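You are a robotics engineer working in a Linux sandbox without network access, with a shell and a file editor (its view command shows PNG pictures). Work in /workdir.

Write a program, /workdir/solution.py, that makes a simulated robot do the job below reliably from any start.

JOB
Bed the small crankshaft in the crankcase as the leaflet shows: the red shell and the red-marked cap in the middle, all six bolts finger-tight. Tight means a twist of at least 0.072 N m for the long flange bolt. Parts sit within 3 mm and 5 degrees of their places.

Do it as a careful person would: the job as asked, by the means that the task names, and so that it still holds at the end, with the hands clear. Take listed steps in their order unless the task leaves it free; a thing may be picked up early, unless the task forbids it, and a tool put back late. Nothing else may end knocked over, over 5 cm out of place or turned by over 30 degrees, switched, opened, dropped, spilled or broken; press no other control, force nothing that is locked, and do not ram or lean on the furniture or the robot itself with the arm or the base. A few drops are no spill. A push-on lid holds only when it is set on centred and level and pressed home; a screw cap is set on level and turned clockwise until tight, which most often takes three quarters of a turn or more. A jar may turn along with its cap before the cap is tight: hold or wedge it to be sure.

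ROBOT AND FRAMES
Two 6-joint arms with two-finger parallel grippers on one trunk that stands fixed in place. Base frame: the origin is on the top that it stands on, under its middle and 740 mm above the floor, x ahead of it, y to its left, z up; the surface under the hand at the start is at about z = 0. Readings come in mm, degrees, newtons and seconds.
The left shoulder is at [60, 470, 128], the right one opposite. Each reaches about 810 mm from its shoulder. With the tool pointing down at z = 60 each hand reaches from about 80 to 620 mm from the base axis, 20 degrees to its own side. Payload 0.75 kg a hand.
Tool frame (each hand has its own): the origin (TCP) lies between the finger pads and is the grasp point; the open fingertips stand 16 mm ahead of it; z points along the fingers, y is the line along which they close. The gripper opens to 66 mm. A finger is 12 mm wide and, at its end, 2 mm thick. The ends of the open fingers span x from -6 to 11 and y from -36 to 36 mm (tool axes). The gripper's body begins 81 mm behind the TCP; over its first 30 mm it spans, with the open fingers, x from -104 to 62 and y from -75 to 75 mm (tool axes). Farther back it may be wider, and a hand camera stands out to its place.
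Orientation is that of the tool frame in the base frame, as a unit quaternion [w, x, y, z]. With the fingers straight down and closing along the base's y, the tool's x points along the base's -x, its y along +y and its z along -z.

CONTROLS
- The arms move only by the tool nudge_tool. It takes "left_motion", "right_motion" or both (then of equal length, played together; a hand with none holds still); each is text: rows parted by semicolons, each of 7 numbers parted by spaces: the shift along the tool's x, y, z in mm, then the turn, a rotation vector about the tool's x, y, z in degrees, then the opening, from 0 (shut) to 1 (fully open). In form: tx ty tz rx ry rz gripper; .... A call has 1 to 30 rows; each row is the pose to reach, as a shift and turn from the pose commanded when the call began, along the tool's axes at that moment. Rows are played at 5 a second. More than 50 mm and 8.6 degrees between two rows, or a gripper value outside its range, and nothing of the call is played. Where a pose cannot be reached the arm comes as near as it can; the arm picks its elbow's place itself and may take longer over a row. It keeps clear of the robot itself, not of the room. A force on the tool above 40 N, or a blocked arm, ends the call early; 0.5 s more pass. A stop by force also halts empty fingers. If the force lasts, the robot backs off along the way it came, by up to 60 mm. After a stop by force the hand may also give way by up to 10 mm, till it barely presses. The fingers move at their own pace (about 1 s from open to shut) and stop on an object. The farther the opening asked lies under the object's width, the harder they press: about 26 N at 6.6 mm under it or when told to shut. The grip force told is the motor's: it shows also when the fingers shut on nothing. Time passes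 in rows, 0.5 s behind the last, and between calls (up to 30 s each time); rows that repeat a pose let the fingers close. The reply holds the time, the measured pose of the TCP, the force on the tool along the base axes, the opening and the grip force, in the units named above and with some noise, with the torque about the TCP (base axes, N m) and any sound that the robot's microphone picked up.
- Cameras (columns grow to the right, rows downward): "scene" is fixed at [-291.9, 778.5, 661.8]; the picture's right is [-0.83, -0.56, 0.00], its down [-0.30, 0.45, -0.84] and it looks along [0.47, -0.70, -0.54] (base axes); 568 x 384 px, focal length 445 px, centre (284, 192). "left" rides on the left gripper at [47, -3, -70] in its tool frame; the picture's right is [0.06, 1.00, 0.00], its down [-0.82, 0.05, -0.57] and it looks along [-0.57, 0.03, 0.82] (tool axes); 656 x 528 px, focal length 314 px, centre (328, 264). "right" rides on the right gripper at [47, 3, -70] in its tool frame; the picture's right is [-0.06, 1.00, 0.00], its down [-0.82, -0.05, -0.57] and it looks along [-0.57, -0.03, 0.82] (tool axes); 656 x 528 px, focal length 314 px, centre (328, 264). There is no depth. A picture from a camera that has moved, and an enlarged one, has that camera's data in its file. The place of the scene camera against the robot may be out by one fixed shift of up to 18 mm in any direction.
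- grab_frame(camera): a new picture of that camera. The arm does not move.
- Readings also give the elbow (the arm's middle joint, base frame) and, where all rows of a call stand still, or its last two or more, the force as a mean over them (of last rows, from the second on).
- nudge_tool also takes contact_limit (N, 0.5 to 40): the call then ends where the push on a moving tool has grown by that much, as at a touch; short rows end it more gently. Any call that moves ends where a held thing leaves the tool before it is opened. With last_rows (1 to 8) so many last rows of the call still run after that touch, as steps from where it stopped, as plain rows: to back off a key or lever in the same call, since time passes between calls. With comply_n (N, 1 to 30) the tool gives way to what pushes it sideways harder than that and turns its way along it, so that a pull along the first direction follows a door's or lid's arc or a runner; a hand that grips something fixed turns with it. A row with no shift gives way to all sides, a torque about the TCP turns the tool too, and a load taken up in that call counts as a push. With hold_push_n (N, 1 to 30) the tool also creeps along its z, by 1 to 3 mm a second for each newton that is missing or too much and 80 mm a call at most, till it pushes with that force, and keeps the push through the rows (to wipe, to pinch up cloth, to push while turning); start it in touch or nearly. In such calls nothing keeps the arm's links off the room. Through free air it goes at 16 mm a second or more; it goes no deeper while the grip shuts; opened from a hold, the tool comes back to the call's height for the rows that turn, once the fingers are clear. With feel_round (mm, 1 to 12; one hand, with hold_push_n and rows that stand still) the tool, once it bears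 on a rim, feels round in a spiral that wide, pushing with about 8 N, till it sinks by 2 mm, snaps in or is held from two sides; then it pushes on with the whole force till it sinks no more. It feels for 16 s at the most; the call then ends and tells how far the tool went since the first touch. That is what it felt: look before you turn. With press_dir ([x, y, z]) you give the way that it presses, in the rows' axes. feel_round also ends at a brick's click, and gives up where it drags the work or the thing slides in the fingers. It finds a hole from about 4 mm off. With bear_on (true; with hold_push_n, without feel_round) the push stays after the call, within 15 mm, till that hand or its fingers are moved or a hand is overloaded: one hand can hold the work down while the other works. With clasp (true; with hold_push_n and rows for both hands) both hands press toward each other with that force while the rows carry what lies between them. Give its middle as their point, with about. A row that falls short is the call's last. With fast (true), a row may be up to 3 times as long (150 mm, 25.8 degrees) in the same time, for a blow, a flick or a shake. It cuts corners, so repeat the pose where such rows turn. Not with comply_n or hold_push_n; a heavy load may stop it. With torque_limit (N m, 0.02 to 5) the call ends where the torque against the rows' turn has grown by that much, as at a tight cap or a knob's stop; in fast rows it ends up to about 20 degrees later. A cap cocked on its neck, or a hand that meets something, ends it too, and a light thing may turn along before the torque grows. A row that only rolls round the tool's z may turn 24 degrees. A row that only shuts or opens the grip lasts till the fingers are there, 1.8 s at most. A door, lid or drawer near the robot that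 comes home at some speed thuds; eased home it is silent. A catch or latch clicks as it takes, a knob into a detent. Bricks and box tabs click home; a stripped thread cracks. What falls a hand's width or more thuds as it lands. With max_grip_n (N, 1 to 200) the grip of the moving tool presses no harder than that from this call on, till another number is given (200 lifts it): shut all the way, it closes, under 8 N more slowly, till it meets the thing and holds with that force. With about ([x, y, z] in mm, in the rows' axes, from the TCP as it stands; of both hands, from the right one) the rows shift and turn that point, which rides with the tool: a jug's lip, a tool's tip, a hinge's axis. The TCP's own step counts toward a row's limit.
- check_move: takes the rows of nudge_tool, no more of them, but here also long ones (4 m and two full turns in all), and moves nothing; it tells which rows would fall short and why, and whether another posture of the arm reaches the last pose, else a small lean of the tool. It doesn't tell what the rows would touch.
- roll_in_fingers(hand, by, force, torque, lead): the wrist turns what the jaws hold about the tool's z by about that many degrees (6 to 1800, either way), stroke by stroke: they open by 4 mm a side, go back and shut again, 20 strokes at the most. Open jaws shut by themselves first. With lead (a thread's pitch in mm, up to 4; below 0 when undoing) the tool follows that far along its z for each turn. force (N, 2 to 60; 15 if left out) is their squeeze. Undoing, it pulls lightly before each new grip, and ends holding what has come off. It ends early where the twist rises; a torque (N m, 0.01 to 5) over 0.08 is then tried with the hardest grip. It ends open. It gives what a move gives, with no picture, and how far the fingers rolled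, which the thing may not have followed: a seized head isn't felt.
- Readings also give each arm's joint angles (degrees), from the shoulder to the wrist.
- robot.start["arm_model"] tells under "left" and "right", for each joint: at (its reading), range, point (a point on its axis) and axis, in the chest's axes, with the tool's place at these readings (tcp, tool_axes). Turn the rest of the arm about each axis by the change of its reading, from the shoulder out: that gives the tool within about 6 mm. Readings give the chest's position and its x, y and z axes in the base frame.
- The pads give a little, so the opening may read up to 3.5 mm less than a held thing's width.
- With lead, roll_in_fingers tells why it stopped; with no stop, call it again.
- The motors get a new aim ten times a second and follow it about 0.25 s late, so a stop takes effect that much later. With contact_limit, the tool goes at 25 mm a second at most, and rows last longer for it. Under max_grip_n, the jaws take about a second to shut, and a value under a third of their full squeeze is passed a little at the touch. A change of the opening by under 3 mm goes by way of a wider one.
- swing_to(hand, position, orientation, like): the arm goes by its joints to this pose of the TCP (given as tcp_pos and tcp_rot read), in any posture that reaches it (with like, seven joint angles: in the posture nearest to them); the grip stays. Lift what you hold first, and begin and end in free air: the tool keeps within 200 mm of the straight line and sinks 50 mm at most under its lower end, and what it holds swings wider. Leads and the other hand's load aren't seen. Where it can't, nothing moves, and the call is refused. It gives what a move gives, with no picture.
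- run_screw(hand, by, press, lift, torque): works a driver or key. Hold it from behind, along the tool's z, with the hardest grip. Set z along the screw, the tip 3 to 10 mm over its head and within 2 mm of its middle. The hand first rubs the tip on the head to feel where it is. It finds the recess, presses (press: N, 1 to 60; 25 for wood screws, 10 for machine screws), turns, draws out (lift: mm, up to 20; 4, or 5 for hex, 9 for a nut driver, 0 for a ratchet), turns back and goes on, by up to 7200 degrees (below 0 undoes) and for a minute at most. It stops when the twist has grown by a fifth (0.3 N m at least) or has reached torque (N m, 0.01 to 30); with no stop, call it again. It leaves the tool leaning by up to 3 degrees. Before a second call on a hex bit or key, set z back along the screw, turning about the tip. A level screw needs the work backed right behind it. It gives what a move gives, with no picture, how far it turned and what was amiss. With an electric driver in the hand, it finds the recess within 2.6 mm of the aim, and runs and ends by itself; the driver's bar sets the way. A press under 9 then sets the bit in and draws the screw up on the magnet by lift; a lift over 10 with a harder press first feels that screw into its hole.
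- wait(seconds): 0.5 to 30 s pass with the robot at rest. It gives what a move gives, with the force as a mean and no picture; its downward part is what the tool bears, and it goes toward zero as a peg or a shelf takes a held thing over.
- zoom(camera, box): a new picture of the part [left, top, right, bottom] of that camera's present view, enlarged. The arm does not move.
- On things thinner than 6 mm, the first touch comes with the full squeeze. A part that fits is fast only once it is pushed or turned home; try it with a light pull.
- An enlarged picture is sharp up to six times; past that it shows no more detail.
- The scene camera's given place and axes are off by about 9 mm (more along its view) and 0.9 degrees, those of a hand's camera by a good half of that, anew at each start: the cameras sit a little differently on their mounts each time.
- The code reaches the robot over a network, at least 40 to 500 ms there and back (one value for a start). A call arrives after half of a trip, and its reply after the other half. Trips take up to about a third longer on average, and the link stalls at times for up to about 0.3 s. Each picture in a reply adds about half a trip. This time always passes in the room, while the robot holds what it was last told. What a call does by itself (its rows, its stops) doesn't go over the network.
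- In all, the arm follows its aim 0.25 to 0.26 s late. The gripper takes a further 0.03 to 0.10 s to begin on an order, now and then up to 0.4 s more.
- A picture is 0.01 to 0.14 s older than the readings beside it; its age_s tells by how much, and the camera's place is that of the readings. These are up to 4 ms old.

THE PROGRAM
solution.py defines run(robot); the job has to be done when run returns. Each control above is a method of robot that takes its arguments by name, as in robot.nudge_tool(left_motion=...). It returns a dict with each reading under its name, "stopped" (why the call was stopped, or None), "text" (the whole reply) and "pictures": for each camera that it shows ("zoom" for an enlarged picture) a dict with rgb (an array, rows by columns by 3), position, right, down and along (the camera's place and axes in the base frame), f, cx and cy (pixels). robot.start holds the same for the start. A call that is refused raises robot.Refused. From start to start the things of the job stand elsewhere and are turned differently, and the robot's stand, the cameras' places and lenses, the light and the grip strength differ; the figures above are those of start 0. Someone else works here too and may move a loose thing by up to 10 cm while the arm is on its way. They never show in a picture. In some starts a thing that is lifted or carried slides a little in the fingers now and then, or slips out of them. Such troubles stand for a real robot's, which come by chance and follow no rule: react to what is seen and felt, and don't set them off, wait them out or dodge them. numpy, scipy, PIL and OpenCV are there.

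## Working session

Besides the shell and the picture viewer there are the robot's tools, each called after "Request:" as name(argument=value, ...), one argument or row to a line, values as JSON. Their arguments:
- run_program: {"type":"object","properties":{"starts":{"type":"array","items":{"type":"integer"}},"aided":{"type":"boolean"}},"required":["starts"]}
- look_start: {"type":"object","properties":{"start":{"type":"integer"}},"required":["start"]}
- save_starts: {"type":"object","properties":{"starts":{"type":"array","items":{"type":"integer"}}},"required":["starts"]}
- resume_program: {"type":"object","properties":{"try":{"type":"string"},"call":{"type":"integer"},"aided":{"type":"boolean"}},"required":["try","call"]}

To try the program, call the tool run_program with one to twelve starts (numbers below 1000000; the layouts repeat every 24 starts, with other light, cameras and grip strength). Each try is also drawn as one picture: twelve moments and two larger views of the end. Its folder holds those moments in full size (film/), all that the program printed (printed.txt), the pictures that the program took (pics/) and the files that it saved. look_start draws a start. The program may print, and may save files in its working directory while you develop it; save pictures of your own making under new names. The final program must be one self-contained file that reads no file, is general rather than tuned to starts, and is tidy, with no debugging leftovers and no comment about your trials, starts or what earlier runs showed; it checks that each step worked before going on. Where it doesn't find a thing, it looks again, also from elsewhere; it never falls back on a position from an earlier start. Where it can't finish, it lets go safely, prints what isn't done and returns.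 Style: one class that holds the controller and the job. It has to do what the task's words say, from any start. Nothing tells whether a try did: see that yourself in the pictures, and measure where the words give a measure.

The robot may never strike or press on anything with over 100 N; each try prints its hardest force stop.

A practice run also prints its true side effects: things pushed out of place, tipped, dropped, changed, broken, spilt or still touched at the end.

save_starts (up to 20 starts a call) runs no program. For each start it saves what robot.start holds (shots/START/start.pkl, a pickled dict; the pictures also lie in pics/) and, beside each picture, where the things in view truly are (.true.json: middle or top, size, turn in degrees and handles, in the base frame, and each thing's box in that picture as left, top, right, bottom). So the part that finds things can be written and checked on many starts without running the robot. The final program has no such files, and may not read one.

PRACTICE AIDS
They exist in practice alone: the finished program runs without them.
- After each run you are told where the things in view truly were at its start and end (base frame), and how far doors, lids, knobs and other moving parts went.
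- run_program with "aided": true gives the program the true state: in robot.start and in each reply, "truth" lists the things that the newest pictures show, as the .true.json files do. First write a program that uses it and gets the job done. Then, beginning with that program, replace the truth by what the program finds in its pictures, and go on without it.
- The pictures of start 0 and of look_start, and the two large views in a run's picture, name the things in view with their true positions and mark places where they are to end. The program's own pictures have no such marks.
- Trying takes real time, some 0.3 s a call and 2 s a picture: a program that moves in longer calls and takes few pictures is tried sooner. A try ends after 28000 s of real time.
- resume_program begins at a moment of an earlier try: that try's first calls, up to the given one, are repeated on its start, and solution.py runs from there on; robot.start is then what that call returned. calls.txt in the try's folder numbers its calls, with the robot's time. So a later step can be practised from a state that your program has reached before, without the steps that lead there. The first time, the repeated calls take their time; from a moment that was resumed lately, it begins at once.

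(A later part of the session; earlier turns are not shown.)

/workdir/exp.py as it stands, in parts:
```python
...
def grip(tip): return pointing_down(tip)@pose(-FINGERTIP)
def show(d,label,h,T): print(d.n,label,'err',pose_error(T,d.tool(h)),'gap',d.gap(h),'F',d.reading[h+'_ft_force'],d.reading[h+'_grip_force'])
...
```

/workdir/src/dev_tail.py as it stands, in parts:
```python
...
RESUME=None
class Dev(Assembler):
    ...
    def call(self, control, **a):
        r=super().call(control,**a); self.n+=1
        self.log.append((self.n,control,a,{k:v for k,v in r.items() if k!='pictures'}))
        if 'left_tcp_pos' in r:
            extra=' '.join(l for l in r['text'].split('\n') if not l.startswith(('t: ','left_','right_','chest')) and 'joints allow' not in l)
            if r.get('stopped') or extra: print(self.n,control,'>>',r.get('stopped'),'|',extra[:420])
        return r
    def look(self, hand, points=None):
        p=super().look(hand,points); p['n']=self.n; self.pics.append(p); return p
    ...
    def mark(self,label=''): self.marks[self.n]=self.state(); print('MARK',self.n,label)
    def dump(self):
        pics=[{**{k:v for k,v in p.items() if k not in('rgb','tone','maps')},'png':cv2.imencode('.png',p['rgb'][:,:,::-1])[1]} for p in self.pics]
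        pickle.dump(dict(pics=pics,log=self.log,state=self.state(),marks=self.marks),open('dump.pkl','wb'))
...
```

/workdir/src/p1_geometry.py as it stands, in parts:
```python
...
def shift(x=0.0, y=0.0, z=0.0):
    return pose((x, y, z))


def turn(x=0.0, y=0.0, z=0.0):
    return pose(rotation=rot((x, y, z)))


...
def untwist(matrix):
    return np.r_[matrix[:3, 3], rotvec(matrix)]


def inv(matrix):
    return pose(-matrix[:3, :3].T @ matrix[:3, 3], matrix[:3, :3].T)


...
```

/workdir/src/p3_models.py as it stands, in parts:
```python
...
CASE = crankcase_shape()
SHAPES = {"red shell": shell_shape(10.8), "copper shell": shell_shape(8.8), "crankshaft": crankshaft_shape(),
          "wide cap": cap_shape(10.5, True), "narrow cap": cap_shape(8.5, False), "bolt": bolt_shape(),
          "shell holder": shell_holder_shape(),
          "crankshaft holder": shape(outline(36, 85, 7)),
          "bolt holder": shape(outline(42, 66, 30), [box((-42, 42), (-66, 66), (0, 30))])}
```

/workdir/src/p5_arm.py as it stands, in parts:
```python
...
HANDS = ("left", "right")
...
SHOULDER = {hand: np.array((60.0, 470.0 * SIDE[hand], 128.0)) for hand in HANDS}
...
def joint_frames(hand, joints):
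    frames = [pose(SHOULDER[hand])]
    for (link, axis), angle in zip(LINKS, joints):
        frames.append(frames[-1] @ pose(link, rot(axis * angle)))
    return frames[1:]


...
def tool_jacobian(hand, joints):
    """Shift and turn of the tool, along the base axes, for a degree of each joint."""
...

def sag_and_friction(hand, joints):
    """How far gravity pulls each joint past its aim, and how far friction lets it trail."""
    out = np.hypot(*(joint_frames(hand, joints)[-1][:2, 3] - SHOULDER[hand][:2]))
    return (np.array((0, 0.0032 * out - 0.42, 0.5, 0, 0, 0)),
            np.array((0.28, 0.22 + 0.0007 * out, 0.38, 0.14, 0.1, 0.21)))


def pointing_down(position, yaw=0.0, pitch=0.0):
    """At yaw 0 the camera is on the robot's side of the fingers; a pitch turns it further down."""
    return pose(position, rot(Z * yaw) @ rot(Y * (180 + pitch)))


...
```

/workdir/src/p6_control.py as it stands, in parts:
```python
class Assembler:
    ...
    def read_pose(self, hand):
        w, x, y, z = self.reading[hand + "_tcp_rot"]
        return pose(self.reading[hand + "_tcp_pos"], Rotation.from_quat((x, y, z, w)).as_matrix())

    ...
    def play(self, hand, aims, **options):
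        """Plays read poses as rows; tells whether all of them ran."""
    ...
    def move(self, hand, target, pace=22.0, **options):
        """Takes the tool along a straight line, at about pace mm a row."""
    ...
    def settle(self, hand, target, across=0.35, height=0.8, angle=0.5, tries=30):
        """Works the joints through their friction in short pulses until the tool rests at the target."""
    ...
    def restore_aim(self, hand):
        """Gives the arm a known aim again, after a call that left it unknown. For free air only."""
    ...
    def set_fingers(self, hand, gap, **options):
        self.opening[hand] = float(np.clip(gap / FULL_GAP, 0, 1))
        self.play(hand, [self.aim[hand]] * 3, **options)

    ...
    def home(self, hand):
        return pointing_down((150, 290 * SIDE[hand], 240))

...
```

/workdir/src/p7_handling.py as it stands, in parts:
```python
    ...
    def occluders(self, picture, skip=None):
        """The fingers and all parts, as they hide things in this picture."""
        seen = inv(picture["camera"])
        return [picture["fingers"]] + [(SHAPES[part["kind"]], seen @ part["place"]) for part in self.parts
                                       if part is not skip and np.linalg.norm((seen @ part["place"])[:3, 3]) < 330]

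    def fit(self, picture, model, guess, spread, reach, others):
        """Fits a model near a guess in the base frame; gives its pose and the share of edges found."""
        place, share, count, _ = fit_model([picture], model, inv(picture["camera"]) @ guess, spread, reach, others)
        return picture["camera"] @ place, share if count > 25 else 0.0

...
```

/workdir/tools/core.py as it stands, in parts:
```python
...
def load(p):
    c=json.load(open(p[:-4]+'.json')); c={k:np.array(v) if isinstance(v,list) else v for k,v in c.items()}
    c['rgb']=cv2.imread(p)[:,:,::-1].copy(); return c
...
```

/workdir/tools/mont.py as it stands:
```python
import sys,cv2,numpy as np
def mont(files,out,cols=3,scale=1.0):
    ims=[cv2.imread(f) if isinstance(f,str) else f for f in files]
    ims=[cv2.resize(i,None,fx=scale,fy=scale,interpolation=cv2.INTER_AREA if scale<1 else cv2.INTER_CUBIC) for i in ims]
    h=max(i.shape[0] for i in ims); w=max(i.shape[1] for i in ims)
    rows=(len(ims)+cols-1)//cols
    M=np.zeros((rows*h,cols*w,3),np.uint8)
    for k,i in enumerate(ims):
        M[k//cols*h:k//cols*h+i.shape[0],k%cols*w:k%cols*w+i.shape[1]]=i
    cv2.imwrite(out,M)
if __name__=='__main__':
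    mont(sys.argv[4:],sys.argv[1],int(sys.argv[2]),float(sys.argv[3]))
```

```bash
cd /workdir && cat src/p6_control.py src/p7_handling.py src/dev_tail.py exp0.py exp.py build.sh tools/core.py tools/truth.py
```

```text
class Assembler:
    """Drives both arms through the job. Poses are true ones, in the base frame, unless called read."""

    def __init__(self, robot):
        self.robot = robot
        self.reading = robot.start
        self.aim = {hand: self.read_pose(hand) for hand in HANDS}
        self.opening = {hand: 1.0 for hand in HANDS}
        self.extra_push = {hand: np.zeros((2, 6)) for hand in HANDS}
        self.offsets = {hand: np.zeros(6) for hand in HANDS}
        self.read_mount = {hand: inv(self.read_pose(hand)) @ camera_reading(robot.start["pictures"][hand])
                           for hand in HANDS}
        self.mount = dict(self.read_mount)
        self.plain_view = {hand: robot.start["pictures"][hand] for hand in HANDS}
        self.case = None
        self.case_views = []

    # ------------------------------------------------------------ readings

    def call(self, control, **arguments):
        reply = getattr(self.robot, control)(**arguments)
        if "left_tcp_pos" in reply:
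            self.reading = reply
        return reply

    def read_pose(self, hand):
        w, x, y, z = self.reading[hand + "_tcp_rot"]
        return pose(self.reading[hand + "_tcp_pos"], Rotation.from_quat((x, y, z, w)).as_matrix())

    def read_joints(self, hand):
        """The joint readings, sharpened by the reading of the tool's pose."""
        joints = np.delete(self.reading[hand + "_joint angles"], 2) * JOINT_SIGNS[hand]
        weights = np.array((0.4, 0.4, 0.4, 0.6, 0.6, 0.6))
        jacobian = tool_jacobian(hand, joints) * weights[:, None]
        error = pose_error(self.read_pose(hand), tool_pose(hand, joints)) * weights
        return joints + np.linalg.solve(jacobian.T @ jacobian + np.eye(6), jacobian.T @ error)

    def tool(self, hand):
        return tool_pose(hand, self.read_joints(hand) + self.offsets[hand])

    def gap(self, hand):
        return self.reading[hand + "_finger_gap"]

    # ------------------------------------------------------------ motion

    def play(self, hand, aims, **options):
        """Plays read poses as rows; tells whether all of them ran."""
        rows, last = [], self.aim[hand]
        for aim in aims:
            step = untwist(inv(last) @ aim)
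            count = int(max(np.linalg.norm(step[:3]) / 46, np.linalg.norm(step[3:]) / 8)) + 1
            rows += [last @ twist(step * (index + 1) / count) for index in range(count)]
            last = aim
        while rows:
            steps = [untwist(inv(self.aim[hand]) @ row) for row in rows[:30]]
            count = next((index for index, step in enumerate(steps) if np.linalg.norm(step[3:]) > 160), len(steps))
            text = "; ".join(" ".join(f"{value:.3f}" for value in (*step, self.opening[hand])) for step in steps[:count])
            reply = self.call("nudge_tool", **{hand + "_motion": text}, **options)
            if reply["stopped"] or "out of reach" in reply["text"]:
                joints = self.read_joints(hand)
                self.aim[hand] = tool_pose(hand, joints - sag_and_friction(hand, joints)[0])
                return False
            self.aim[hand], rows = rows[count - 1], rows[count:]
        return True

    def aim_for(self, hand, joints, push=np.zeros(6)):
        """The read pose that holds the joints here, or pushes them (-1..1) just through their friction."""
        sag, friction = sag_and_friction(hand, joints)
        backward, forward = self.extra_push[hand]
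        return tool_pose(hand, joints - sag + (forward - backward) / 2 + push * (friction + (forward + backward) / 2))

    def move(self, hand, target, pace=22.0, **options):
        """Takes the tool along a straight line, at about pace mm a row."""
        start, here = self.tool(hand), self.read_joints(hand)
        there = joints_for(hand, target) - self.offsets[hand]
        count = int(max(np.linalg.norm(target[:3, 3] - start[:3, 3]) / pace, np.abs(there - here)[3:].max() / 6)) + 1
        path = [here]
        for share in np.arange(1, count + 1) / count:
            share -= 0.7 * np.sin(2 * np.pi * share) / (2 * np.pi)
            between = tool_pose(hand, here + share * (there - here) + self.offsets[hand])
            between[:3, 3] = start[:3, 3] + share * (target[:3, 3] - start[:3, 3])
            path.append(joints_for(hand, between) - self.offsets[hand])
        pushes = np.tanh(np.diff(path, axis=0) * count / 0.08)
        aims = [self.aim_for(hand, joints, push) for joints, push in zip(path[1:], pushes)]
        return self.play(hand, [self.aim_for(hand, here, pushes[0])] + aims + [aims[-1], self.aim_for(hand, there)],
                         **options)

    def settle(self, hand, target, across=0.35, height=0.8, angle=0.5, tries=30):
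        """Works the joints through their friction in short pulses until the tool rests at the target."""
        there = joints_for(hand, target) - self.offsets[hand]
        tolerance = np.r_[np.broadcast_to(across, 2), height, angle, angle, angle]
        lever = np.abs(tool_jacobian(hand, there) / tolerance[:, None]).max(0)
        friction = sag_and_friction(hand, there)[1]
        for _ in range(tries):
            if (np.abs(pose_error(target, self.tool(hand))) < tolerance).all():
                return True
            here = self.read_joints(hand)
            push = np.where(np.abs(there - here) * lever > 0.4, np.sign(there - here), 0)
            goal = np.where(push, there, here)
            pulse = self.aim_for(hand, goal, push)
            if not self.play(hand, [pulse, pulse, self.aim_for(hand, goal)]):
                return False
            short = np.clip(0.5 * (goal - self.read_joints(hand)) * push, -0.3 * friction, 0.3 * friction)
            self.extra_push[hand] = np.clip(self.extra_push[hand] + short * np.stack([push < 0, push > 0]),
                                            -1.5 * friction, 2.5 * friction)
        return False

    def restore_aim(self, hand):
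        """Gives the arm a known aim again, after a call that left it unknown. For free air only."""
        joints = self.read_joints(hand)
        aim = tool_pose(hand, joints - sag_and_friction(hand, joints)[0])
        x, y, z, w = Rotation.from_matrix(aim[:3, :3]).as_quat()
        self.call("swing_to", hand=hand, position=aim[:3, 3].tolist(), orientation=[w, x, y, z],
                  like=list(self.reading[hand + "_joint angles"]))
        self.aim[hand], self.extra_push[hand] = aim, np.zeros((2, 6))

    def set_fingers(self, hand, gap, **options):
        self.opening[hand] = float(np.clip(gap / FULL_GAP, 0, 1))
        self.play(hand, [self.aim[hand]] * 3, **options)

    # ------------------------------------------------------------ pictures

    def look(self, hand, points=None):
        """A picture from the resting hand, enlarged to hold the points; "camera" is its true pose."""
        self.call("wait", seconds=0.6)
        if points is None:
            picture = self.call("grab_frame", camera=hand)["pictures"][hand]
        else:
            plain = self.plain_view[hand]
            size = np.array(plain["rgb"].shape[1::-1], float)
            pixels = np.clip(project(plain, apply(inv(self.tool(hand) @ self.mount[hand]), points)), 0, size)
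            half = size / 2 * np.clip((np.ptp(pixels, axis=0) / size).max(), 0.25, 1)
            centre = np.clip((pixels.min(0) + pixels.max(0)) / 2, half, size - half)
            frame = [int(edge) for edge in (*(centre - half), *(centre + half))]
            picture = self.call("zoom", camera=hand, box=frame)["pictures"]["zoom"]
        picture = dict(picture, hand=hand, gap=self.gap(hand))
        picture["joints"] = joints_for(hand, camera_reading(picture) @ inv(self.read_mount[hand]))
        self.orient(picture)
        return picture

    def orient(self, picture):
        hand = picture["hand"]
        picture["tool"] = tool_pose(hand, picture["joints"] + self.offsets[hand])
        picture["camera"] = picture["tool"] @ self.mount[hand]
        picture["fingers"] = (finger_shape(picture["gap"])["hiders"], inv(self.mount[hand]))

    # ------------------------------------------------------------ calibration

    def find_fingers(self, hand):
        """Measures where the camera sits on the hand, from the fingers that it sees."""
        self.set_fingers(hand, 30)
        picture = self.look(hand, apply(self.tool(hand), [(22, y, z) for y in (-38, 38) for z in (-25, 55)]))
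        fingers, nominal = finger_shape(picture["gap"]), inv(self.read_mount[hand])
        fits = [fit_model([picture], fingers, nominal @ shift(x, y), (5, 5, 5, 0.3, 0.3, 0.3), 4.0, prior=nominal)
                for x in (-6, 0, 6) for y in (-6, 0, 6)]
        place, share = max(fits, key=lambda fit: fit[1])[:2]
        self.set_fingers(hand, FULL_GAP)
        if share > 0.7:
            self.mount[hand] = inv(place)
        return share > 0.7

    def learn_offsets(self):
        """Solves for the crankcase's pose and the joints' errors that explain all views of it."""
        def misfit(unknown):
            case = pose(unknown[:3], rot(Z * unknown[3]))
            offsets = dict(zip(HANDS, unknown[4:].reshape(2, 6)))
            errors = [untwist(inv(tool_pose(hand, joints + offsets[hand]) @ self.mount[hand] @ seen) @ case)
                      / (0.7, 0.7, 0.9, 0.25, 0.25, 0.25) for hand, joints, seen in self.case_views]
            return np.r_[np.ravel(errors), (unknown[4:].reshape(2, 6) / (0.7, 0.7, 0.7, 4, 4, 4)).ravel()]

        start = np.r_[self.case[:3, 3], heading(self.case[:3, 0]), self.offsets["left"], self.offsets["right"]]
        unknown = least_squares(misfit, start, loss="soft_l1", f_scale=2.0).x
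        self.case = pose(unknown[:3], rot(Z * unknown[3]))
        self.offsets = dict(zip(HANDS, unknown[4:].reshape(2, 6)))

    def view_crankcase(self, hand, target):
        """Looks at the crankcase from this pose and learns from it; tells whether it was seen."""
        self.move(hand, target)
        known = any(view[0] == hand for view in self.case_views)
        corners = [(x, y, 0) for x in (-75, 75) for y in (-95, 95)]
        picture = self.look(hand, apply(self.case, corners) if known else None)
        fit = None
        if known:
            fit = fit_model([picture], CASE, inv(picture["camera"]) @ self.case, (5, 5, 5, 2, 2, 2), 5.0,
                            [picture["fingers"]])
        if fit is None or fit[1] < 0.7 or fit[2] < 200:
            fit = find_crankcase(picture, picture["camera"], [picture["fingers"]])
        if fit is None:
            return False
        seen = fit[0]
        if (picture["camera"] @ seen)[:3, 0] @ (X if self.case is None else self.case[:3, 0]) < 0:
            seen = seen @ turn(z=180)
        if self.case is None:
            self.case = picture["camera"] @ seen
        self.case_views.append((hand, picture["joints"], seen))
        self.learn_offsets()
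        return True

    def home(self, hand):
        return pointing_down((150, 290 * SIDE[hand], 240))

    def calibrate(self, hand):
        side = SIDE[hand]
        any(self.find_fingers(hand) for _ in range(3))
        for x, y, yaw in ((90, 150, -30), (100, 100, 0), (150, 200, -70)):
            if self.view_crankcase(hand, pointing_down((x, y * side, 235), yaw * side)):
                break
        for x, y, z, yaw in ((-25, 70, 110, -30), (0, 90, 100, -80), (-35, 20, 100, 0), (-30, -20, 70, 35),
                             (0, 10, 65, 0), (35, 70, 90, -120)):
            target = pointing_down(self.case[:3, 3] + (x, y * side, z), yaw * side)
            while np.linalg.norm(to_wrist(hand, target)) > LONGEST_REACH - 15:
                target[1, 3] += 5 * side
            self.view_crankcase(hand, target)
        self.move(hand, self.home(hand))

    # ------------------------------------------------------------ measuring parts

    def occluders(self, picture, skip=None):
        """The fingers and all parts, as they hide things in this picture."""
        seen = inv(picture["camera"])
        return [picture["fingers"]] + [(SHAPES[part["kind"]], seen @ part["place"]) for part in self.parts
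                                       if part is not skip and np.linalg.norm((seen @ part["place"])[:3, 3]) < 330]

    def fit(self, picture, model, guess, spread, reach, others):
        """Fits a model near a guess in the base frame; gives its pose and the share of edges found."""
        place, share, count, _ = fit_model([picture], model, inv(picture["camera"]) @ guess, spread, reach, others)
        return picture["camera"] @ place, share if count > 25 else 0.0

    def fit_standing(self, picture, part, half=10.0, yaws=(-9, -6, -3, 0, 3, 6, 9)):
        """Searches round the place of a part that stands on something level."""
        model, others, seen = SHAPES[part["kind"]], self.occluders(picture, part), inv(picture["camera"])
        places = [seen @ pose(part["place"][:3, 3], rot(Z * yaw) @ part["place"][:3, :3]) for yaw in yaws]
        found = sweep(picture, model, places, grid(seen[:3, 0], seen[:3, 1], half, 1.5), others, 1.5)
        fits = [self.fit(picture, model, picture["camera"] @ place, (3, 3, 2, 0.7, 0.7, 3), 2.0, others)
                for _, place in found]
        return max(fits, key=lambda fit: fit[1], default=(part["place"], 0.0))

    def fit_held(self, picture, part):
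        """The pose in the tool's frame of the part in the fingers, where it may have slid or swung."""
        model, seen = SHAPES[part["kind"]], inv(self.mount[picture["hand"]])
        others = [picture["fingers"]]
        places = [seen @ pose(FINGERTIP) @ turn(y=angle) @ pose(-FINGERTIP) @ part["held"]
                  for angle in (0, -3, 3, -6, 6, -10, 10)]
        found = sweep(picture, model, places, grid(seen[:3, 0], seen[:3, 2], 5, 1.0), others, 1.0)
        fits = [fit_model([picture], model, place, (2, 0.4, 2, 0.7, 3, 0.7), 1.5, others)
                for place in [seen @ part["held"]] + [place for _, place in found]]
        place, share = max(fits, key=lambda fit: fit[1])[:2]
        return inv(seen) @ place, share


import pickle, sys, time, traceback, copy, glob
RESUME=None
class Dev(Assembler):
    def __init__(self, robot):
        self.n=0; self.pics=[]; self.log=[]; self.marks={}
        if RESUME:
            D=pickle.load(open(glob.glob(f'/workdir/runs/{RESUME[0]}*/dump.pkl')[0],'rb'))
            self.__dict__.update(D.get('marks',{}).get(RESUME[1]) or D['state']); self.robot=robot; self.reading=robot.start
            assert self.n==RESUME[1]
            if 'plain_view' not in self.__dict__: self.plain_view={h:next({'f':p['f'],'cx':p['cx'],'cy':p['cy'],'rgb':np.zeros((528,656,0))} for p in D['pics'] if p['hand']==h and p['f']<330) for h in HANDS}
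        else: super().__init__(robot)
    def call(self, control, **a):
        r=super().call(control,**a); self.n+=1
        self.log.append((self.n,control,a,{k:v for k,v in r.items() if k!='pictures'}))
        if 'left_tcp_pos' in r:
            extra=' '.join(l for l in r['text'].split('\n') if not l.startswith(('t: ','left_','right_','chest')) and 'joints allow' not in l)
            if r.get('stopped') or extra: print(self.n,control,'>>',r.get('stopped'),'|',extra[:420])
        return r
    def look(self, hand, points=None):
        p=super().look(hand,points); p['n']=self.n; self.pics.append(p); return p
    def state(self):
        s={k:v for k,v in self.__dict__.items() if k not in('robot','pics','log','plain_view','reading','marks')}
        s['plain_view']={h:{'f':p['f'],'cx':p['cx'],'cy':p['cy'],'rgb':np.zeros((*p['rgb'].shape[:2],0))} for h,p in self.plain_view.items()}
        return copy.deepcopy(s)
    def mark(self,label=''): self.marks[self.n]=self.state(); print('MARK',self.n,label)
    def dump(self):
        pics=[{**{k:v for k,v in p.items() if k not in('rgb','tone','maps')},'png':cv2.imencode('.png',p['rgb'][:,:,::-1])[1]} for p in self.pics]
        pickle.dump(dict(pics=pics,log=self.log,state=self.state(),marks=self.marks),open('dump.pkl','wb'))
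np.set_printoptions(suppress=True,linewidth=200,precision=2)
def run(robot):
    d=Dev(robot)
    try: experiment(d)
    except Exception: traceback.print_exc(file=sys.stdout)
    d.dump()
sys.path.insert(0,'/workdir/tools')
from truth import things
NAMES={'small crankshaft':'crankshaft','copper bearing shell':'copper shell','red bearing shell':'red shell','narrow main cap':'narrow cap','wide main cap':'wide cap'}
def cheat(d,s):
    d.parts=[]
    for t in things(s):
        k=NAMES.get(t['name'])
        if k:
            P=pose(t['centre'],rot(Z*(t['yaw']+90))); P[2,3]={'crank':42,'coppe':30,'red s':30}.get(k[:5],0)
            if k=='crankshaft': P=P@shift(y=-9.5)
            d.parts.append(dict(kind=k,place=P))
        if t['name']=='long bolt holder':
            P=pose(t['centre'],rot(Z*(t['yaw']+90))); P[2,3]=42.5
            d.parts+=[dict(kind='bolt',place=P@shift(x,y)) for x in(-23,23) for y in(-46,0,46)]
def grip(tip): return pointing_down(tip)@pose(-FINGERTIP)
def show(d,label,h,T): print(d.n,label,'err',pose_error(T,d.tool(h)),'gap',d.gap(h),'F',d.reading[h+'_ft_force'],d.reading[h+'_grip_force'])
def around(P,r): return [P[:3,3]+r*v for v in(X,-X,Y,-Y)]
def pick(d,h,part,tip,width,r,lift=40):
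    G=grip(tip)
    d.move(h,pose((0,0,0))@pointing_down((*part['place'][:2,3],150),heading(part['place'][:3,0])))
    d.move(h,shift(z=45)@part['place']@G); pic=d.look(h,around(part['place'],r))
    P,sh=d.fit_standing(pic,part); print(d.n,part['kind'],'share',round(sh,2),untwist(inv(part['place'])@P)); part['place']=P
    P=pose(P[:3,3],rot(Z*heading(P[:3,0]))); T=P@G
    d.set_fingers(h,width+14); d.move(h,shift(z=20)@T); d.settle(h,shift(z=20)@T,1,2,1); d.move(h,T,6); show(d,'down',h,T); d.settle(h,T,.5,.5,.6); show(d,'settled',h,T)
    part['held']=inv(d.tool(h))@P
    d.set_fingers(h,0); show(d,'shut',h,T); d.move(h,shift(z=lift)@T,6); show(d,'lifted',h,shift(z=lift)@T)
    d.move(h,shift(z=170-T[2,3])@T)
def sight(d,h,part,seat):
    pic=d.look(h); H,sh=d.fit_held(pic,part); print(d.n,'held',round(sh,2),untwist(inv(part['held'])@H)); part['held']=H; part['place']=pic['tool']@H
    C,sh=d.fit(pic,CASE,d.case,(3,3,3,.6,.6,.6),2.5,d.occluders(pic)); print('case',round(sh,2),untwist(inv(d.case)@C)); return C
sys.path.insert(0,'/workdir/tools')
from truth import things
NAMES={'small crankshaft':'crankshaft','copper bearing shell':'copper shell','red bearing shell':'red shell','narrow main cap':'narrow cap','wide main cap':'wide cap'}
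def cheat(d,s):
    d.parts=[]
    for t in things(s):
        k=NAMES.get(t['name'])
        if k:
            P=pose(t['centre'],rot(Z*(t['yaw']+90))); P[2,3]={'crank':42,'coppe':30,'red s':30}.get(k[:5],0)
            if k=='crankshaft': P=P@shift(y=-9.5)
            d.parts.append(dict(kind=k,place=P))
        if t['name']=='long bolt holder':
            P=pose(t['centre'],rot(Z*(t['yaw']+90))); P[2,3]=42.5
            d.parts+=[dict(kind='bolt',place=P@shift(x,y)) for x in(-23,23) for y in(-46,0,46)]
def grip(tip): return pointing_down(tip)@pose(-FINGERTIP)
def show(d,label,h,T): print(d.n,label,'err',pose_error(T,d.tool(h)),'gap',d.gap(h),'F',d.reading[h+'_ft_force'],d.reading[h+'_grip_force'])
def around(P,r): return [P[:3,3]+r*v for v in(X,-X,Y,-Y)]
def pick(d,h,part,tip,width,r,lift=40):
    G=grip(tip)
    d.move(h,pose((0,0,0))@pointing_down((*part['place'][:2,3],150),heading(part['place'][:3,0])))
    d.move(h,shift(z=45)@part['place']@G); pic=d.look(h,around(part['place'],r))
    P,sh=d.fit_standing(pic,part); print(d.n,part['kind'],'share',round(sh,2),untwist(inv(part['place'])@P)); part['place']=P
    P=pose(P[:3,3],rot(Z*heading(P[:3,0]))); T=P@G
    d.set_fingers(h,width+14); d.move(h,shift(z=20)@T); d.settle(h,shift(z=20)@T,1,2,1); d.move(h,T,6); show(d,'down',h,T); d.settle(h,T,.5,.5,.6); show(d,'settled',h,T)
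    part['held']=inv(d.tool(h))@P
    d.set_fingers(h,0); show(d,'shut',h,T); d.move(h,shift(z=lift)@T,6); show(d,'lifted',h,shift(z=lift)@T)
    d.move(h,shift(z=170-T[2,3])@T)
def sight(d,h,part,seat):
    pic=d.look(h); H,sh=d.fit_held(pic,part); print(d.n,'held',round(sh,2),untwist(inv(part['held'])@H)); part['held']=H; part['place']=pic['tool']@H
    C,sh=d.fit(pic,CASE,d.case,(3,3,3,.6,.6,.6),2.5,d.occluders(pic)); print('case',round(sh,2),untwist(inv(d.case)@C)); return C
RESUME=('015',189)
def experiment(d):
    h='left'; T=d.tool(h); d.extra_push[h][:]=0
    for P in (shift(z=45)@T,pointing_down((200,280,170))):
        d.move(h,P); q0=joints_for(h,P)-d.offsets[h]; L={1:[],-1:[]}; F={1:[],-1:[]}
        for s in (1,-1)*4:
            v=s*np.array([.6,1.2,1.2,.6,1,1])
            d.play(h,[tool_pose(h,q0+v*a) for a in(1,2,2,2,1.5,1,.6,.3,.1,0)]); L[s].append(d.read_joints(h)-q0); F[s].append(d.reading['left_ft_force'])
        a,b=np.mean(L[1],0),np.mean(L[-1],0); print('sag',(a+b)/2,'band',(a-b)/2,'sd',np.std(L[1],0),'model',*sag_and_friction(h,q0),np.mean(F[1],0),np.mean(F[-1],0),'Jz',tool_jacobian(h,q0)[2])
#!/bin/bash
cd /workdir
if [ "$1" = final ]; then cat src/p[0-9]_*.py > solution.py; else cat src/p[0-9]_*.py src/dev_tail.py exp.py > solution.py; fi
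python3 -c "compile(open('solution.py').read(),'s','exec')"
import glob,json
exec(compile(''.join(open(_f).read() for _f in sorted(glob.glob('/workdir/src/p[1-9]_*.py'))),'src','exec'))
def load(p):
    c=json.load(open(p[:-4]+'.json')); c={k:np.array(v) if isinstance(v,list) else v for k,v in c.items()}
    c['rgb']=cv2.imread(p)[:,:,::-1].copy(); return c
def camT(c):
    u,_,v=np.linalg.svd(np.stack([c['right'],c['down'],c['along']],1)); return pose(c['position'],u@v)
def overlay(c,items,others=(),scale=1):
    im=cv2.resize(c['rgb'][:,:,::-1],None,fx=scale,fy=scale,interpolation=cv2.INTER_CUBIC).copy()
    for m,M in items:
        e=visible_edges(c,m,M,others)
        if not len(e): continue
        sc=c['f']/np.median(apply(M,e[:,:3])[:,2])
        off,w,n,s=match_edges(c,e,M,max(2,.5*sc))
        for p,o,ww in zip(project(c,s),off,w):
            cv2.circle(im,tuple((((p+.5)*scale-.5)*16).astype(int)),int(16*1.1),(0,255,0) if ww>0 and abs(o)<.3*sc+.4 else (255,0,255),-1,cv2.LINE_AA,4)
    return im
from mont import mont
def dims(builder,par,free,views,reach=(1.5,1,.7,.5,.4),others=None,spread=[20]*6):
    """fit dimensions: views = [(pic,place)]; builder(**par) must keep the number of samples (uses nearest-sample mapping otherwise)"""
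    par=dict(par); Ms=[v[1] for v in views]
    for r in reach:
      for it in range(2):
        m=builder(**par); Js=[];os_=[];ws=[]
        for k,(c,_) in enumerate(views):
            M=Ms[k]; e=visible_edges(c,m,M,others[k] if others else ()); sc=c['f']/np.median(apply(M,e[:,:3])[:,2])
            off,w,n,s=match_edges(c,e,M,max(2,r*sc)); J=np.zeros((len(e),len(free)+6*len(views)))
            J[:,len(free)+6*k:][:,:6]=edge_jacobian(c,e,M,n,s)
            for i,f in enumerate(free):
                e2=visible_edges(c,builder(**{**par,f:par[f]+.002}),M)
                from scipy.spatial import cKDTree
                d,j=cKDTree(e2[:,:3]).query(e[:,:3])
                J[:,i]=np.where(d<.02,((project(c,apply(M,e2[j,:3]))-project(c,s))*n).sum(1)/.002,0)
            Js.append(J/sc);os_.append(off/sc);ws.append(w)
        J=np.vstack(Js);o=np.concatenate(os_);w=np.concatenate(ws);x=np.zeros(J.shape[1])
        for _ in range(5):
            W=w/(1+((o-J@x)/(.4*r))**2)**2
            x=np.linalg.solve(J.T@(J*W[:,None])+np.eye(len(x))*1e-3+np.diag([.05]*len(free)+[0]*6*len(views)),J.T@(W*o))
        for i,f in enumerate(free): par[f]+=x[i]
        Ms=[M@twist(x[len(free)+6*k:][:6]) for k,M in enumerate(Ms)]
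    print({k:round(float(par[k]),2) for k in free},'inl',np.mean((abs(o-J@x)<.2)&(w>0)).round(2))
    return par,Ms
import pickle
np.set_printoptions(suppress=True,linewidth=200,precision=2)
def dump(run):
    d=pickle.load(open(glob.glob(f'/workdir/runs/{run}*/dump.pkl')[0],'rb'))
    for p in d['pics']: p['rgb']=cv2.imdecode(p['png'],1)[:,:,::-1].copy()
    return d
import json,glob,numpy as np
def things(s):
    out={}
    for f in glob.glob(f'/workdir/shots/{s%24}/pics/*.true.json'):
        for t in json.load(open(f))['things']: out[(t['name'],tuple(t['centre']))]=t
    return list(out.values())
```

```bash
cd /workdir && cat runs/016_start3/printed.txt | tail -20; cat runs/015_start3/printed.txt | tail -50; ls start0/pics; cat runs/015_start3/calls.txt | tail -50 | cut -c1-150
```

```text
sag [-0.    2.18  1.45 -0.02 -0.26  0.17] band [0.32 1.04 0.46 0.01 0.11 0.31] sd [0.07 0.1  0.05 0.05 0.11 0.11] model [0.   0.87 0.5  0.   0.   0.  ] [0.28 0.5  0.38 0.14 0.1  0.21] [  0.8   -2.57 -18.23] [-0.62 -0.35 -8.38] Jz [-0.   -6.99 -5.13 -0.1   0.05  0.  ]
sag [ 0.01  1.16  1.45 -0.01 -0.15 -0.03] band [0.2  0.63 0.47 0.09 0.08 0.19] sd [0.04 0.1  0.07 0.04 0.09 0.16] model [0.   0.33 0.5  0.   0.   0.  ] [0.28 0.38 0.38 0.14 0.1  0.21] [  1.25  -0.45 -17.5 ] [-1.15 -0.25 -7.9 ] Jz [-0.   -4.18 -5.21 -0.09 -0.07 -0.  ]
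MARK 189 hover
190 nudge_tool >> None | left joints allow a turn about the tool's z of: [250.0, -100.0]
191 nudge_tool >> None | left joints allow a turn about the tool's z of: [250.0, -100.0]
192 nudge_tool >> None | left joints allow a turn about the tool's z of: [250.0, -100.0]
193 nudge_tool >> None | left joints allow a turn about the tool's z of: [250.0, -100.0]
194 nudge_tool >> None | left joints allow a turn about the tool's z of: [250.0, -100.0]
195 nudge_tool >> None | left joints allow a turn about the tool's z of: [250.0, -100.0]
196 nudge_tool >> None | left joints allow a turn about the tool's z of: [250.0, -100.0]
197 nudge_tool >> None | left joints allow a turn about the tool's z of: [250.0, -100.0]
198 nudge_tool >> None | left joints allow a turn about the tool's z of: [250.0, -100.0]
199 nudge_tool >> None | left joints allow a turn about the tool's z of: [250.0, -100.0]
200 nudge_tool >> None | left joints allow a turn about the tool's z of: [250.0, -100.0]
201 nudge_tool >> None | left joints allow a turn about the tool's z of: [250.0, -100.0]
202 nudge_tool >> None | left joints allow a turn about the tool's z of: [250.0, -100.0]
203 nudge_tool >> None | left joints allow a turn about the tool's z of: [250.0, -100.0]
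204 nudge_tool >> None | left joints allow a turn about the tool's z of: [250.0, -100.0]
205 nudge_tool >> None | left joints allow a turn about the tool's z of: [250.0, -100.0]
206 nudge_tool >> None | left joints allow a turn about the tool's z of: [250.0, -100.0]
207 nudge_tool >> None | left joints allow a turn about the tool's z of: [250.0, -100.0]
208 nudge_tool >> None | left joints allow a turn about the tool's z of: [250.0, -100.0]
209 nudge_tool >> None | left joints allow a turn about the tool's z of: [250.0, -100.0]
210 nudge_tool >> None | left joints allow a turn about the tool's z of: [250.0, -100.0]
211 nudge_tool >> None | left joints allow a turn about the tool's z of: [250.0, -100.0]
212 nudge_tool >> None | left joints allow a turn about the tool's z of: [250.0, -100.0]
213 nudge_tool >> None | left joints allow a turn about the tool's z of: [250.0, -100.0]
214 nudge_tool >> None | left joints allow a turn about the tool's z of: [250.0, -100.0]
215 nudge_tool >> None | left joints allow a turn about the tool's z of: [250.0, -100.0]
216 nudge_tool >> None | left joints allow a turn about the tool's z of: [250.0, -100.0]
217 nudge_tool >> None | left joints allow a turn about the tool's z of: [250.0, -100.0]
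218 nudge_tool >> None | left joints allow a turn about the tool's z of: [250.0, -100.0]
219 nudge_tool >> None | left joints allow a turn about the tool's z of: [250.0, -100.0]
220 nudge_tool >> None | left joints allow a turn about the tool's z of: [250.0, -100.0]
220 entry err [ 0.61 -1.64  2.49 -0.55 -0.22  0.07] gap 41.2 F [-0.9, 0.6, -10.9] 22.8
221 nudge_tool >> None | left joints allow a turn about the tool's z of: [250.0, -100.0]
221 z23 err [-2.72 -1.95  0.32 -0.36  0.13 -0.15] gap 41.2 F [2.1, -1.4, -5.4] 22.8
222 nudge_tool >> None | left joints allow a turn about the tool's z of: [250.0, -100.0]
222 z17 err [-2.25 -0.76 -1.39  0.02 -0.07 -0.47] gap 41.2 F [-0.4, -0.3, -7.8] 23.1
223 nudge_tool >> None | left joints allow a turn about the tool's z of: [250.0, -100.0]
223 z10 err [-1.72 -0.28  4.36 -0.17 -0.02 -0.29] gap 41.2 F [0.4, 1.4, -13.4] 23.0
224 nudge_tool >> None | left joints allow a turn about the tool's z of: [250.0, -100.0]
224 z4 err [-2.76 -0.79  1.89  0.11  0.28 -0.32] gap 41.2 F [-1.2, 4.3, -14.0] 22.2
225 nudge_tool >> None | left joints allow a turn about the tool's z of: [250.0, -100.0]
225 z-1 err [-4.07 -0.59 -0.53  0.06  0.31 -0.48] gap 41.2 F [0.6, 1.3, -7.9] 22.4
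228 nudge_tool >> None | left joints allow a turn about the tool's z of: [250.0, -100.0]
229 nudge_tool >> None | left joints allow a turn about the tool's z of: [250.0, -100.0]
230 nudge_tool >> None | left joints allow a turn about the tool's z of: [250.0, -100.0]
232 result 0.97 0.75 [ 0.15  0.57 -0.18  0.   19.03 -0.03]
233 nudge_tool >> None | left joints allow a turn about the tool's z of: [250.0, -100.0]
234 nudge_tool >> None | left joints allow a turn about the tool's z of: [230.0, -110.0]
MARK 234 crank
000_left.json
000_left.png
000_right.json
000_right.png
000_scene.json
000_scene.png
185 377.6 s nudge_tool
186 382.4 s nudge_tool
187 384.4 s nudge_tool
188 386.0 s wait
189 386.5 s grab_frame
190 389.3 s nudge_tool
191 391.0 s nudge_tool
192 392.6 s nudge_tool
193 394.2 s nudge_tool
194 395.8 s nudge_tool
195 397.4 s nudge_tool
196 398.9 s nudge_tool
197 400.5 s nudge_tool
198 402.1 s nudge_tool
199 403.7 s nudge_tool
200 405.3 s nudge_tool
201 406.9 s nudge_tool
202 408.4 s nudge_tool
203 410.1 s nudge_tool
204 411.6 s nudge_tool
205 413.2 s nudge_tool
206 414.9 s nudge_tool
207 416.5 s nudge_tool
208 418.0 s nudge_tool
209 419.6 s nudge_tool
210 421.2 s nudge_tool
211 422.7 s nudge_tool
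212 424.3 s nudge_tool
213 425.9 s nudge_tool
214 427.4 s nudge_tool
215 429.0 s nudge_tool
216 430.7 s nudge_tool
217 432.3 s nudge_tool
218 433.9 s nudge_tool
219 435.5 s nudge_tool
220 437.1 s nudge_tool
221 439.1 s nudge_tool
222 441.6 s nudge_tool
223 444.2 s nudge_tool
224 446.2 s nudge_tool
225 448.4 s nudge_tool
226 450.0 s wait
227 450.5 s grab_frame
228 452.5 s nudge_tool
229 455.3 s nudge_tool
230 457.1 s nudge_tool
231 458.7 s wait
232 459.1 s grab_frame
233 461.3 s nudge_tool
234 465.1 s nudge_tool
```

View /workdir/start0/pics/000_scene.png

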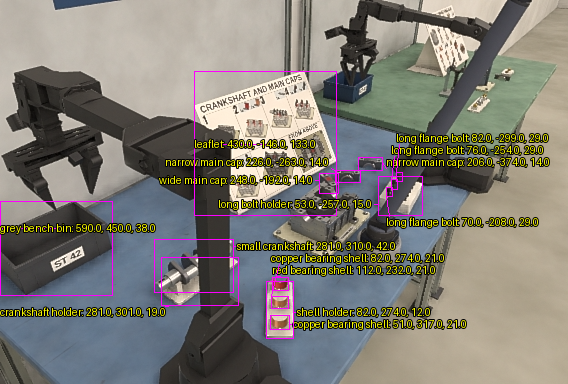

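```bash
cd /workdir && ls runs/002_start1/pics runs/004_start5/pics runs/005_start5/pics | head -80; ls view | head -50
```

```text
runs/002_start1/pics:
000_left.json
000_left.png
000_right.json
000_right.png
000_scene.json
000_scene.png

runs/004_start5/pics:
000_left.json
000_left.png
000_right.json
000_right.png
000_scene.json
000_scene.png
001_zoom.json
001_zoom.png
002_zoom.json
002_zoom.png
003_zoom.json
003_zoom.png

runs/005_start5/pics:
000_left.json
000_left.png
000_right.json
000_right.png
000_scene.json
000_scene.png
009_left.json
009_left.png
010_zoom.json
010_zoom.png
013_left.json
013_left.png
014_zoom.json
014_zoom.png
016_left.json
016_left.png
017_zoom.json
017_zoom.png
022_left.json
022_left.png
023_zoom.json
023_zoom.png
028_left.json
028_left.png
029_zoom.json
029_zoom.png
035_left.json
035_left.png
036_zoom.json
036_zoom.png
037_zoom.json
037_zoom.png
042_left.json
042_left.png
043_zoom.json
043_zoom.png
044_zoom.json
044_zoom.png
052_right.json
052_right.png
053_zoom.json
053_zoom.png
059_right.json
059_right.png
060_zoom.json
060_zoom.png
065_right.json
065_right.png
066_zoom.json
066_zoom.png
a.png
m1.png
m2.png
```

```bash
cd /workdir && python3 -c "
import cv2
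for i in (1,2,3):
    print(cv2.imread(f'runs/004_start5/pics/00{i}_zoom.png').shape)"
```

```text
(384, 568, 3)
(384, 568, 3)
(384, 568, 3)
```

View /workdir/runs/004_start5/pics/001_zoom.png

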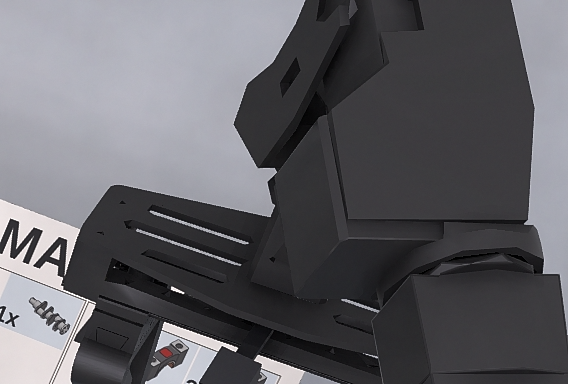

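```bash
cd /workdir && python3 - <<'E'
import re
s=open('src/p5_arm.py').read()
old=s[s.index('def sag_and_friction'):s.index('def pointing_down')]
new='''def sag_and_friction(hand, joints, load=0.0):
    """How far gravity pulls each joint past its aim, and how far friction lets it trail; load in N."""
    out = np.hypot(*(joint_frames(hand, joints)[-1][:2, 3] - SHOULDER[hand][:2]))
    loaded = -0.0146 * load * tool_jacobian(hand, joints)[2] * (0, 1, 1, 0, 0, 0)
    return (np.array((0, 0.0032 * out - 0.42, 0.5, 0, 0, 0)) + loaded,
            np.array((0.28, 0.22 + 0.0007 * out, 0.38, 0.14, 0.1, 0.21)) + np.abs(loaded) * (0, 0.37, 0.09, 0, 0, 0))


'''
open('src/p5_arm.py','w').write(s.replace(old,new))
s=open('src/p6_control.py').read()
s=s.replace("sag_and_friction(hand, joints)","sag_and_friction(hand, joints, self.load[hand])").replace("sag_and_friction(hand, there)","sag_and_friction(hand, there, self.load[hand])")
s=s.replace("        self.extra_push = {hand","        self.load = {hand: 0.0 for hand in HANDS}\n        self.extra_push = {hand",1)
open('src/p6_control.py','w').write(s)
s=open('src/dev_tail.py').read()
s=s.replace("            assert self.n==RESUME[1]\n","            assert self.n==RESUME[1]\n            self.__dict__.setdefault('load',{h:0.0 for h in HANDS})\n")
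open('src/dev_tail.py','w').write(s)
E
cat runs/014_start3/printed.txt | grep -v "joints allow" | tail -32; grep -v "joints allow" runs/015_start3/printed.txt | head -20
python3 - <<'E'
import sys; sys.path.insert(0,'/workdir/tools')
from core import *
D=dump('014'); s=D['state']; print(s['case']); print(s['offsets']); print([(p['kind'],p['place'][:3,3]) for p in s['parts']], s['aim'])
E
```

```text
81 lifted err [-0.16  0.03  1.74 -0.07  0.14 -0.06] gap 21.0 F [0.3, -2.9, -1.0] 22.9
86 held 0.82 [ 0.25 -0.07 -1.38 -0.02 -0.51 -0.06]
case 0.96 [ 0.02 -0.1  -0.11  0.08 -0.02  0.08]
91 entry err [ 0.05 -0.16  0.6  -0.1  -0.01  0.03] gap 21.0 F [1.1, -2.0, -0.2] 22.9
92 in err [ 0.26  0.4  -1.58 -0.11 -0.04  0.01] gap 21.0 F [0.6, -2.2, 0.8] 22.9
98 low err [-0.73  0.29  0.    0.09 -0.08 -0.07] gap 28.8 F [0.8, 0.0, -1.6] 0.0
99 clamp err [-0.71 -0.41  0.11 -0.04 -0.09 -0.14] gap 22.2 F [1.6, -2.9, 2.8] 22.6
result 0.88 [-0.08 -0.   -0.03  0.01 -0.23 -0.03]
109 copper shell share 0.92 [-6.14  0.02  2.03 -0.   -0.17  0.51]
113 down err [-0.03 -0.78  1.21 -0.33  0.08 -0.12] gap 32.0 F [1.1, 1.1, -1.3] 0.1
114 settled err [ 0.46  0.18  0.04  0.07 -0.05 -0.05] gap 32.0 F [-0.1, 1.1, 0.5] 0.1
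115 shut err [ 0.36 -0.24 -0.09 -0.07 -0.03 -0.05] gap 16.8 F [-0.3, 4.1, 0.6] 22.7
116 lifted err [-0.72 -0.84  0.39 -0.01  0.08 -0.04] gap 16.8 F [0.7, 4.2, -1.4] 23.2
121 held 0.74 [ 0.96 -0.24 -1.97 -0.03 -1.46 -0.16]
case 0.88 [ 0.93 -0.04  0.48 -0.15 -0.07  0.14]
124 entry err [-0.08  0.02  0.27 -0.02 -0.1   0.01] gap 16.8 F [-0.5, -0.4, -1.0] 23.3
125 in err [ 0.02 -0.47 -2.42 -0.12 -0.05 -0.16] gap 16.8 F [0.9, -0.9, 0.2] 23.0
131 low err [-0.44 -0.67  0.72 -0.19 -0.13  0.02] gap 25.2 F [0.2, 2.8, -1.9] 0.1
132 clamp err [-0.83 -0.36  0.63 -0.1  -0.01  0.1 ] gap 17.8 F [1.8, 0.0, 0.4] 23.2
result 0.98 [-0.02  0.   -0.    0.   -1.46  0.  ]
142 copper shell share 1.0 [-5.41  1.58  1.96  0.04 -0.18  0.66]
145 down err [-0.68  0.8   0.59 -0.12  0.06  0.02] gap 32.1 F [0.8, -0.9, -1.8] 0.1
147 settled err [ 0.21  0.31  0.04 -0.11  0.04  0.  ] gap 32.1 F [-0.4, -0.9, -0.3] 0.1
148 shut err [-0.1   0.4   0.03 -0.1   0.12  0.04] gap 17.1 F [0.3, -0.1, 0.3] 22.9
149 lifted err [ 0.33  0.36 -0.39  0.16 -0.06  0.2 ] gap 16.7 F [-0.1, 0.7, -0.4] 23.5
154 held 0.73 [ 2.3  -0.21 -5.19  0.06 -3.68 -0.56]
case 0.94 [-0.39  0.15 -0.41  0.04 -0.06 -0.05]
158 entry err [ 0.16 -0.31  0.72  0.07 -0.01  0.03] gap 16.7 F [-0.4, -0.5, -0.4] 22.4
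159 in err [-0.13 -1.72 -1.1  -0.27  0.04  0.05] gap 16.7 F [-1.4, 4.6, -2.5] 22.8
165 low err [-0.76 -0.8   0.48 -0.15 -0.15  0.12] gap 24.7 F [-0.7, 2.3, -1.2] 0.1
166 clamp err [-0.77 -0.32  0.38 -0.03 -0.11  0.13] gap 18.1 F [2.3, -5.6, -0.2] 23.2
result 1.0 [ 0.11 -0.    0.05 -0.02  7.57  0.03]
177 crankshaft share 0.88 [-4.08  0.61  0.63 -0.4   0.34  0.09]
180 down err [ 0.71 -0.15  0.9  -0.11 -0.37  0.06] gap 55.1 F [0.9, -1.5, -1.3] 0.1
182 settled err [ 0.46 -0.43  0.44 -0.15 -0.21  0.19] gap 55.1 F [-2.9, 1.5, -0.7] 0.1
183 shut err [ 0.42 -0.5   0.38 -0.13 -0.21  0.26] gap 40.9 F [2.1, 0.0, 0.5] 22.7
184 lifted err [ 5.29 -1.57  5.86 -0.38 -1.45  0.14] gap 40.9 F [0.1, -2.3, -14.9] 22.7
189 held 0.86 [-0.    0.59  0.   -0.3   0.37  0.11]
case 0.98 [ 0.05 -0.01 -0.07  0.11 -0.12  0.02]
MARK 189 hover
220 entry err [ 0.61 -1.64  2.49 -0.55 -0.22  0.07] gap 41.2 F [-0.9, 0.6, -10.9] 22.8
221 z23 err [-2.72 -1.95  0.32 -0.36  0.13 -0.15] gap 41.2 F [2.1, -1.4, -5.4] 22.8
222 z17 err [-2.25 -0.76 -1.39  0.02 -0.07 -0.47] gap 41.2 F [-0.4, -0.3, -7.8] 23.1
223 z10 err [-1.72 -0.28  4.36 -0.17 -0.02 -0.29] gap 41.2 F [0.4, 1.4, -13.4] 23.0
224 z4 err [-2.76 -0.79  1.89  0.11  0.28 -0.32] gap 41.2 F [-1.2, 4.3, -14.0] 22.2
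225 z-1 err [-4.07 -0.59 -0.53  0.06  0.31 -0.48] gap 41.2 F [0.6, 1.3, -7.9] 22.4
232 result 0.97 0.75 [ 0.15  0.57 -0.18  0.   19.03 -0.03]
MARK 234 crank
[[  1.    -0.01   0.   154.52]
 [  0.01   1.     0.    80.85]
 [  0.     0.     1.    71.97]
 [  0.     0.     0.     1.  ]]
{'left': array([-0.65,  0.17, -0.2 ,  1.54,  1.23, -2.3 ]), 'right': array([ 0.18, -0.47, -0.15,  0.56,  0.43, -1.39])}
[('crankshaft', array([235.01, 406.39,  42.  ])), ('copper shell', array([154.87, 146.81,  72.28])), ('narrow cap', array([ 207., -182.,    0.])), ('red shell', array([154.54,  80.75,  71.86])), ('wide cap', array([257., -88.,   0.])), ('copper shell', array([154.49,  15.  ,  71.51])), ('narrow cap', array([ 202., -272.,    0.])), ('bolt', array([  15.94, -230.21,   42.5 ])), ('bolt', array([  25.5 , -185.22,   42.5 ])), ('bolt', array([  35.07, -140.22,   42.5 ])), ('bolt', array([  60.93, -239.78,   42.5 ])), ('bolt', array([  70.5 , -194.78,   42.5 ])), ('bolt', array([  80.06, -149.79,   42.5 ]))] {'left': array([[ -1.  ,   0.03,  -0.01, 149.43],
       [  0.03,   1.  ,  -0.04, 285.09],
       [  0.01,  -0.04,  -1.  , 243.96],
       [  0.  ,   0.  ,   0.  ,   1.  ]]), 'right': array([[  -1.  ,    0.03,    0.01,  153.67],
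       [   0.03,    1.  ,    0.  , -288.41],
       [  -0.01,    0.  ,   -1.  ,  241.03],
       [   0.  ,    0.  ,    0.  ,    1.  ]])}
```

```bash
cd /workdir && cat exp0.py > exp.py && cat >> exp.py <<'E'
RESUME=('014',173)
def seat_fit(d,h,part,y):
    seat=d.case@shift(y=y)
    d.move(h,shift(z=45)@seat@grip((0,0,0))); pic=d.look(h)
    C,sh=d.fit(pic,CASE,d.case,(3,3,3,.6,.6,.6),2.5,d.occluders(pic)); seat=C@shift(y=y)
    oth=d.occluders(pic,part)+[(CASE,inv(pic['camera'])@C)]
    fits=[d.fit(pic,SHAPES[part['kind']],seat@turn(y=a),(.2,1,.2,.3,8,.3),1.5,oth) for a in(-20,-10,0,10,20)]
    P,s2=max(fits,key=lambda f:f[1]); print(d.n,'shell',round(sh,2),round(s2,2),untwist(inv(seat)@P)); return seat
def experiment(d):
    h='left'
    d.call('zoom',camera='scene',box=[170,40,370,200])
    d.move(h,pointing_down((130,200,260),-25,-35)); d.look(h); d.call('zoom',camera=h,box=[150,60,550,380])
    d.move(h,d.home(h))
    for part in d.parts:
        if part['kind']=='copper shell':
            y=66*np.sign((inv(d.case)@part['place'])[1,3]); seat=seat_fit(d,h,part,y)
            d.set_fingers(h,0); T=seat@grip((0,0,-12)); d.move(h,shift(z=20)@T); d.move(h,T,6); d.settle(h,T,.5,1,1)
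            d.play(h,[d.aim[h]]*15,hold_push_n=25); show(d,'pressed',h,T)
            print(d.reading['text'][-600:] if y>0 else '')
            d.aim[h]=d.read_pose(h); d.play(h,[shift(z=40)@d.aim[h]]); d.restore_aim(h); d.set_fingers(h,66)
            seat=seat_fit(d,h,part,y)
            d.set_fingers(h,0); T=seat@grip((19,0,0.5)); d.move(h,shift(z=20)@T); d.settle(h,shift(z=6)@T,.5,1,1)
            d.move(h,shift(z=-2)@T,3); show(d,'edge',h,T); d.move(h,shift(z=20)@T); d.set_fingers(h,66)
            seat=seat_fit(d,h,part,y)
    d.move(h,d.home(h)); d.mark('levelled')
E
./build.sh
```

```text
(no output)
```

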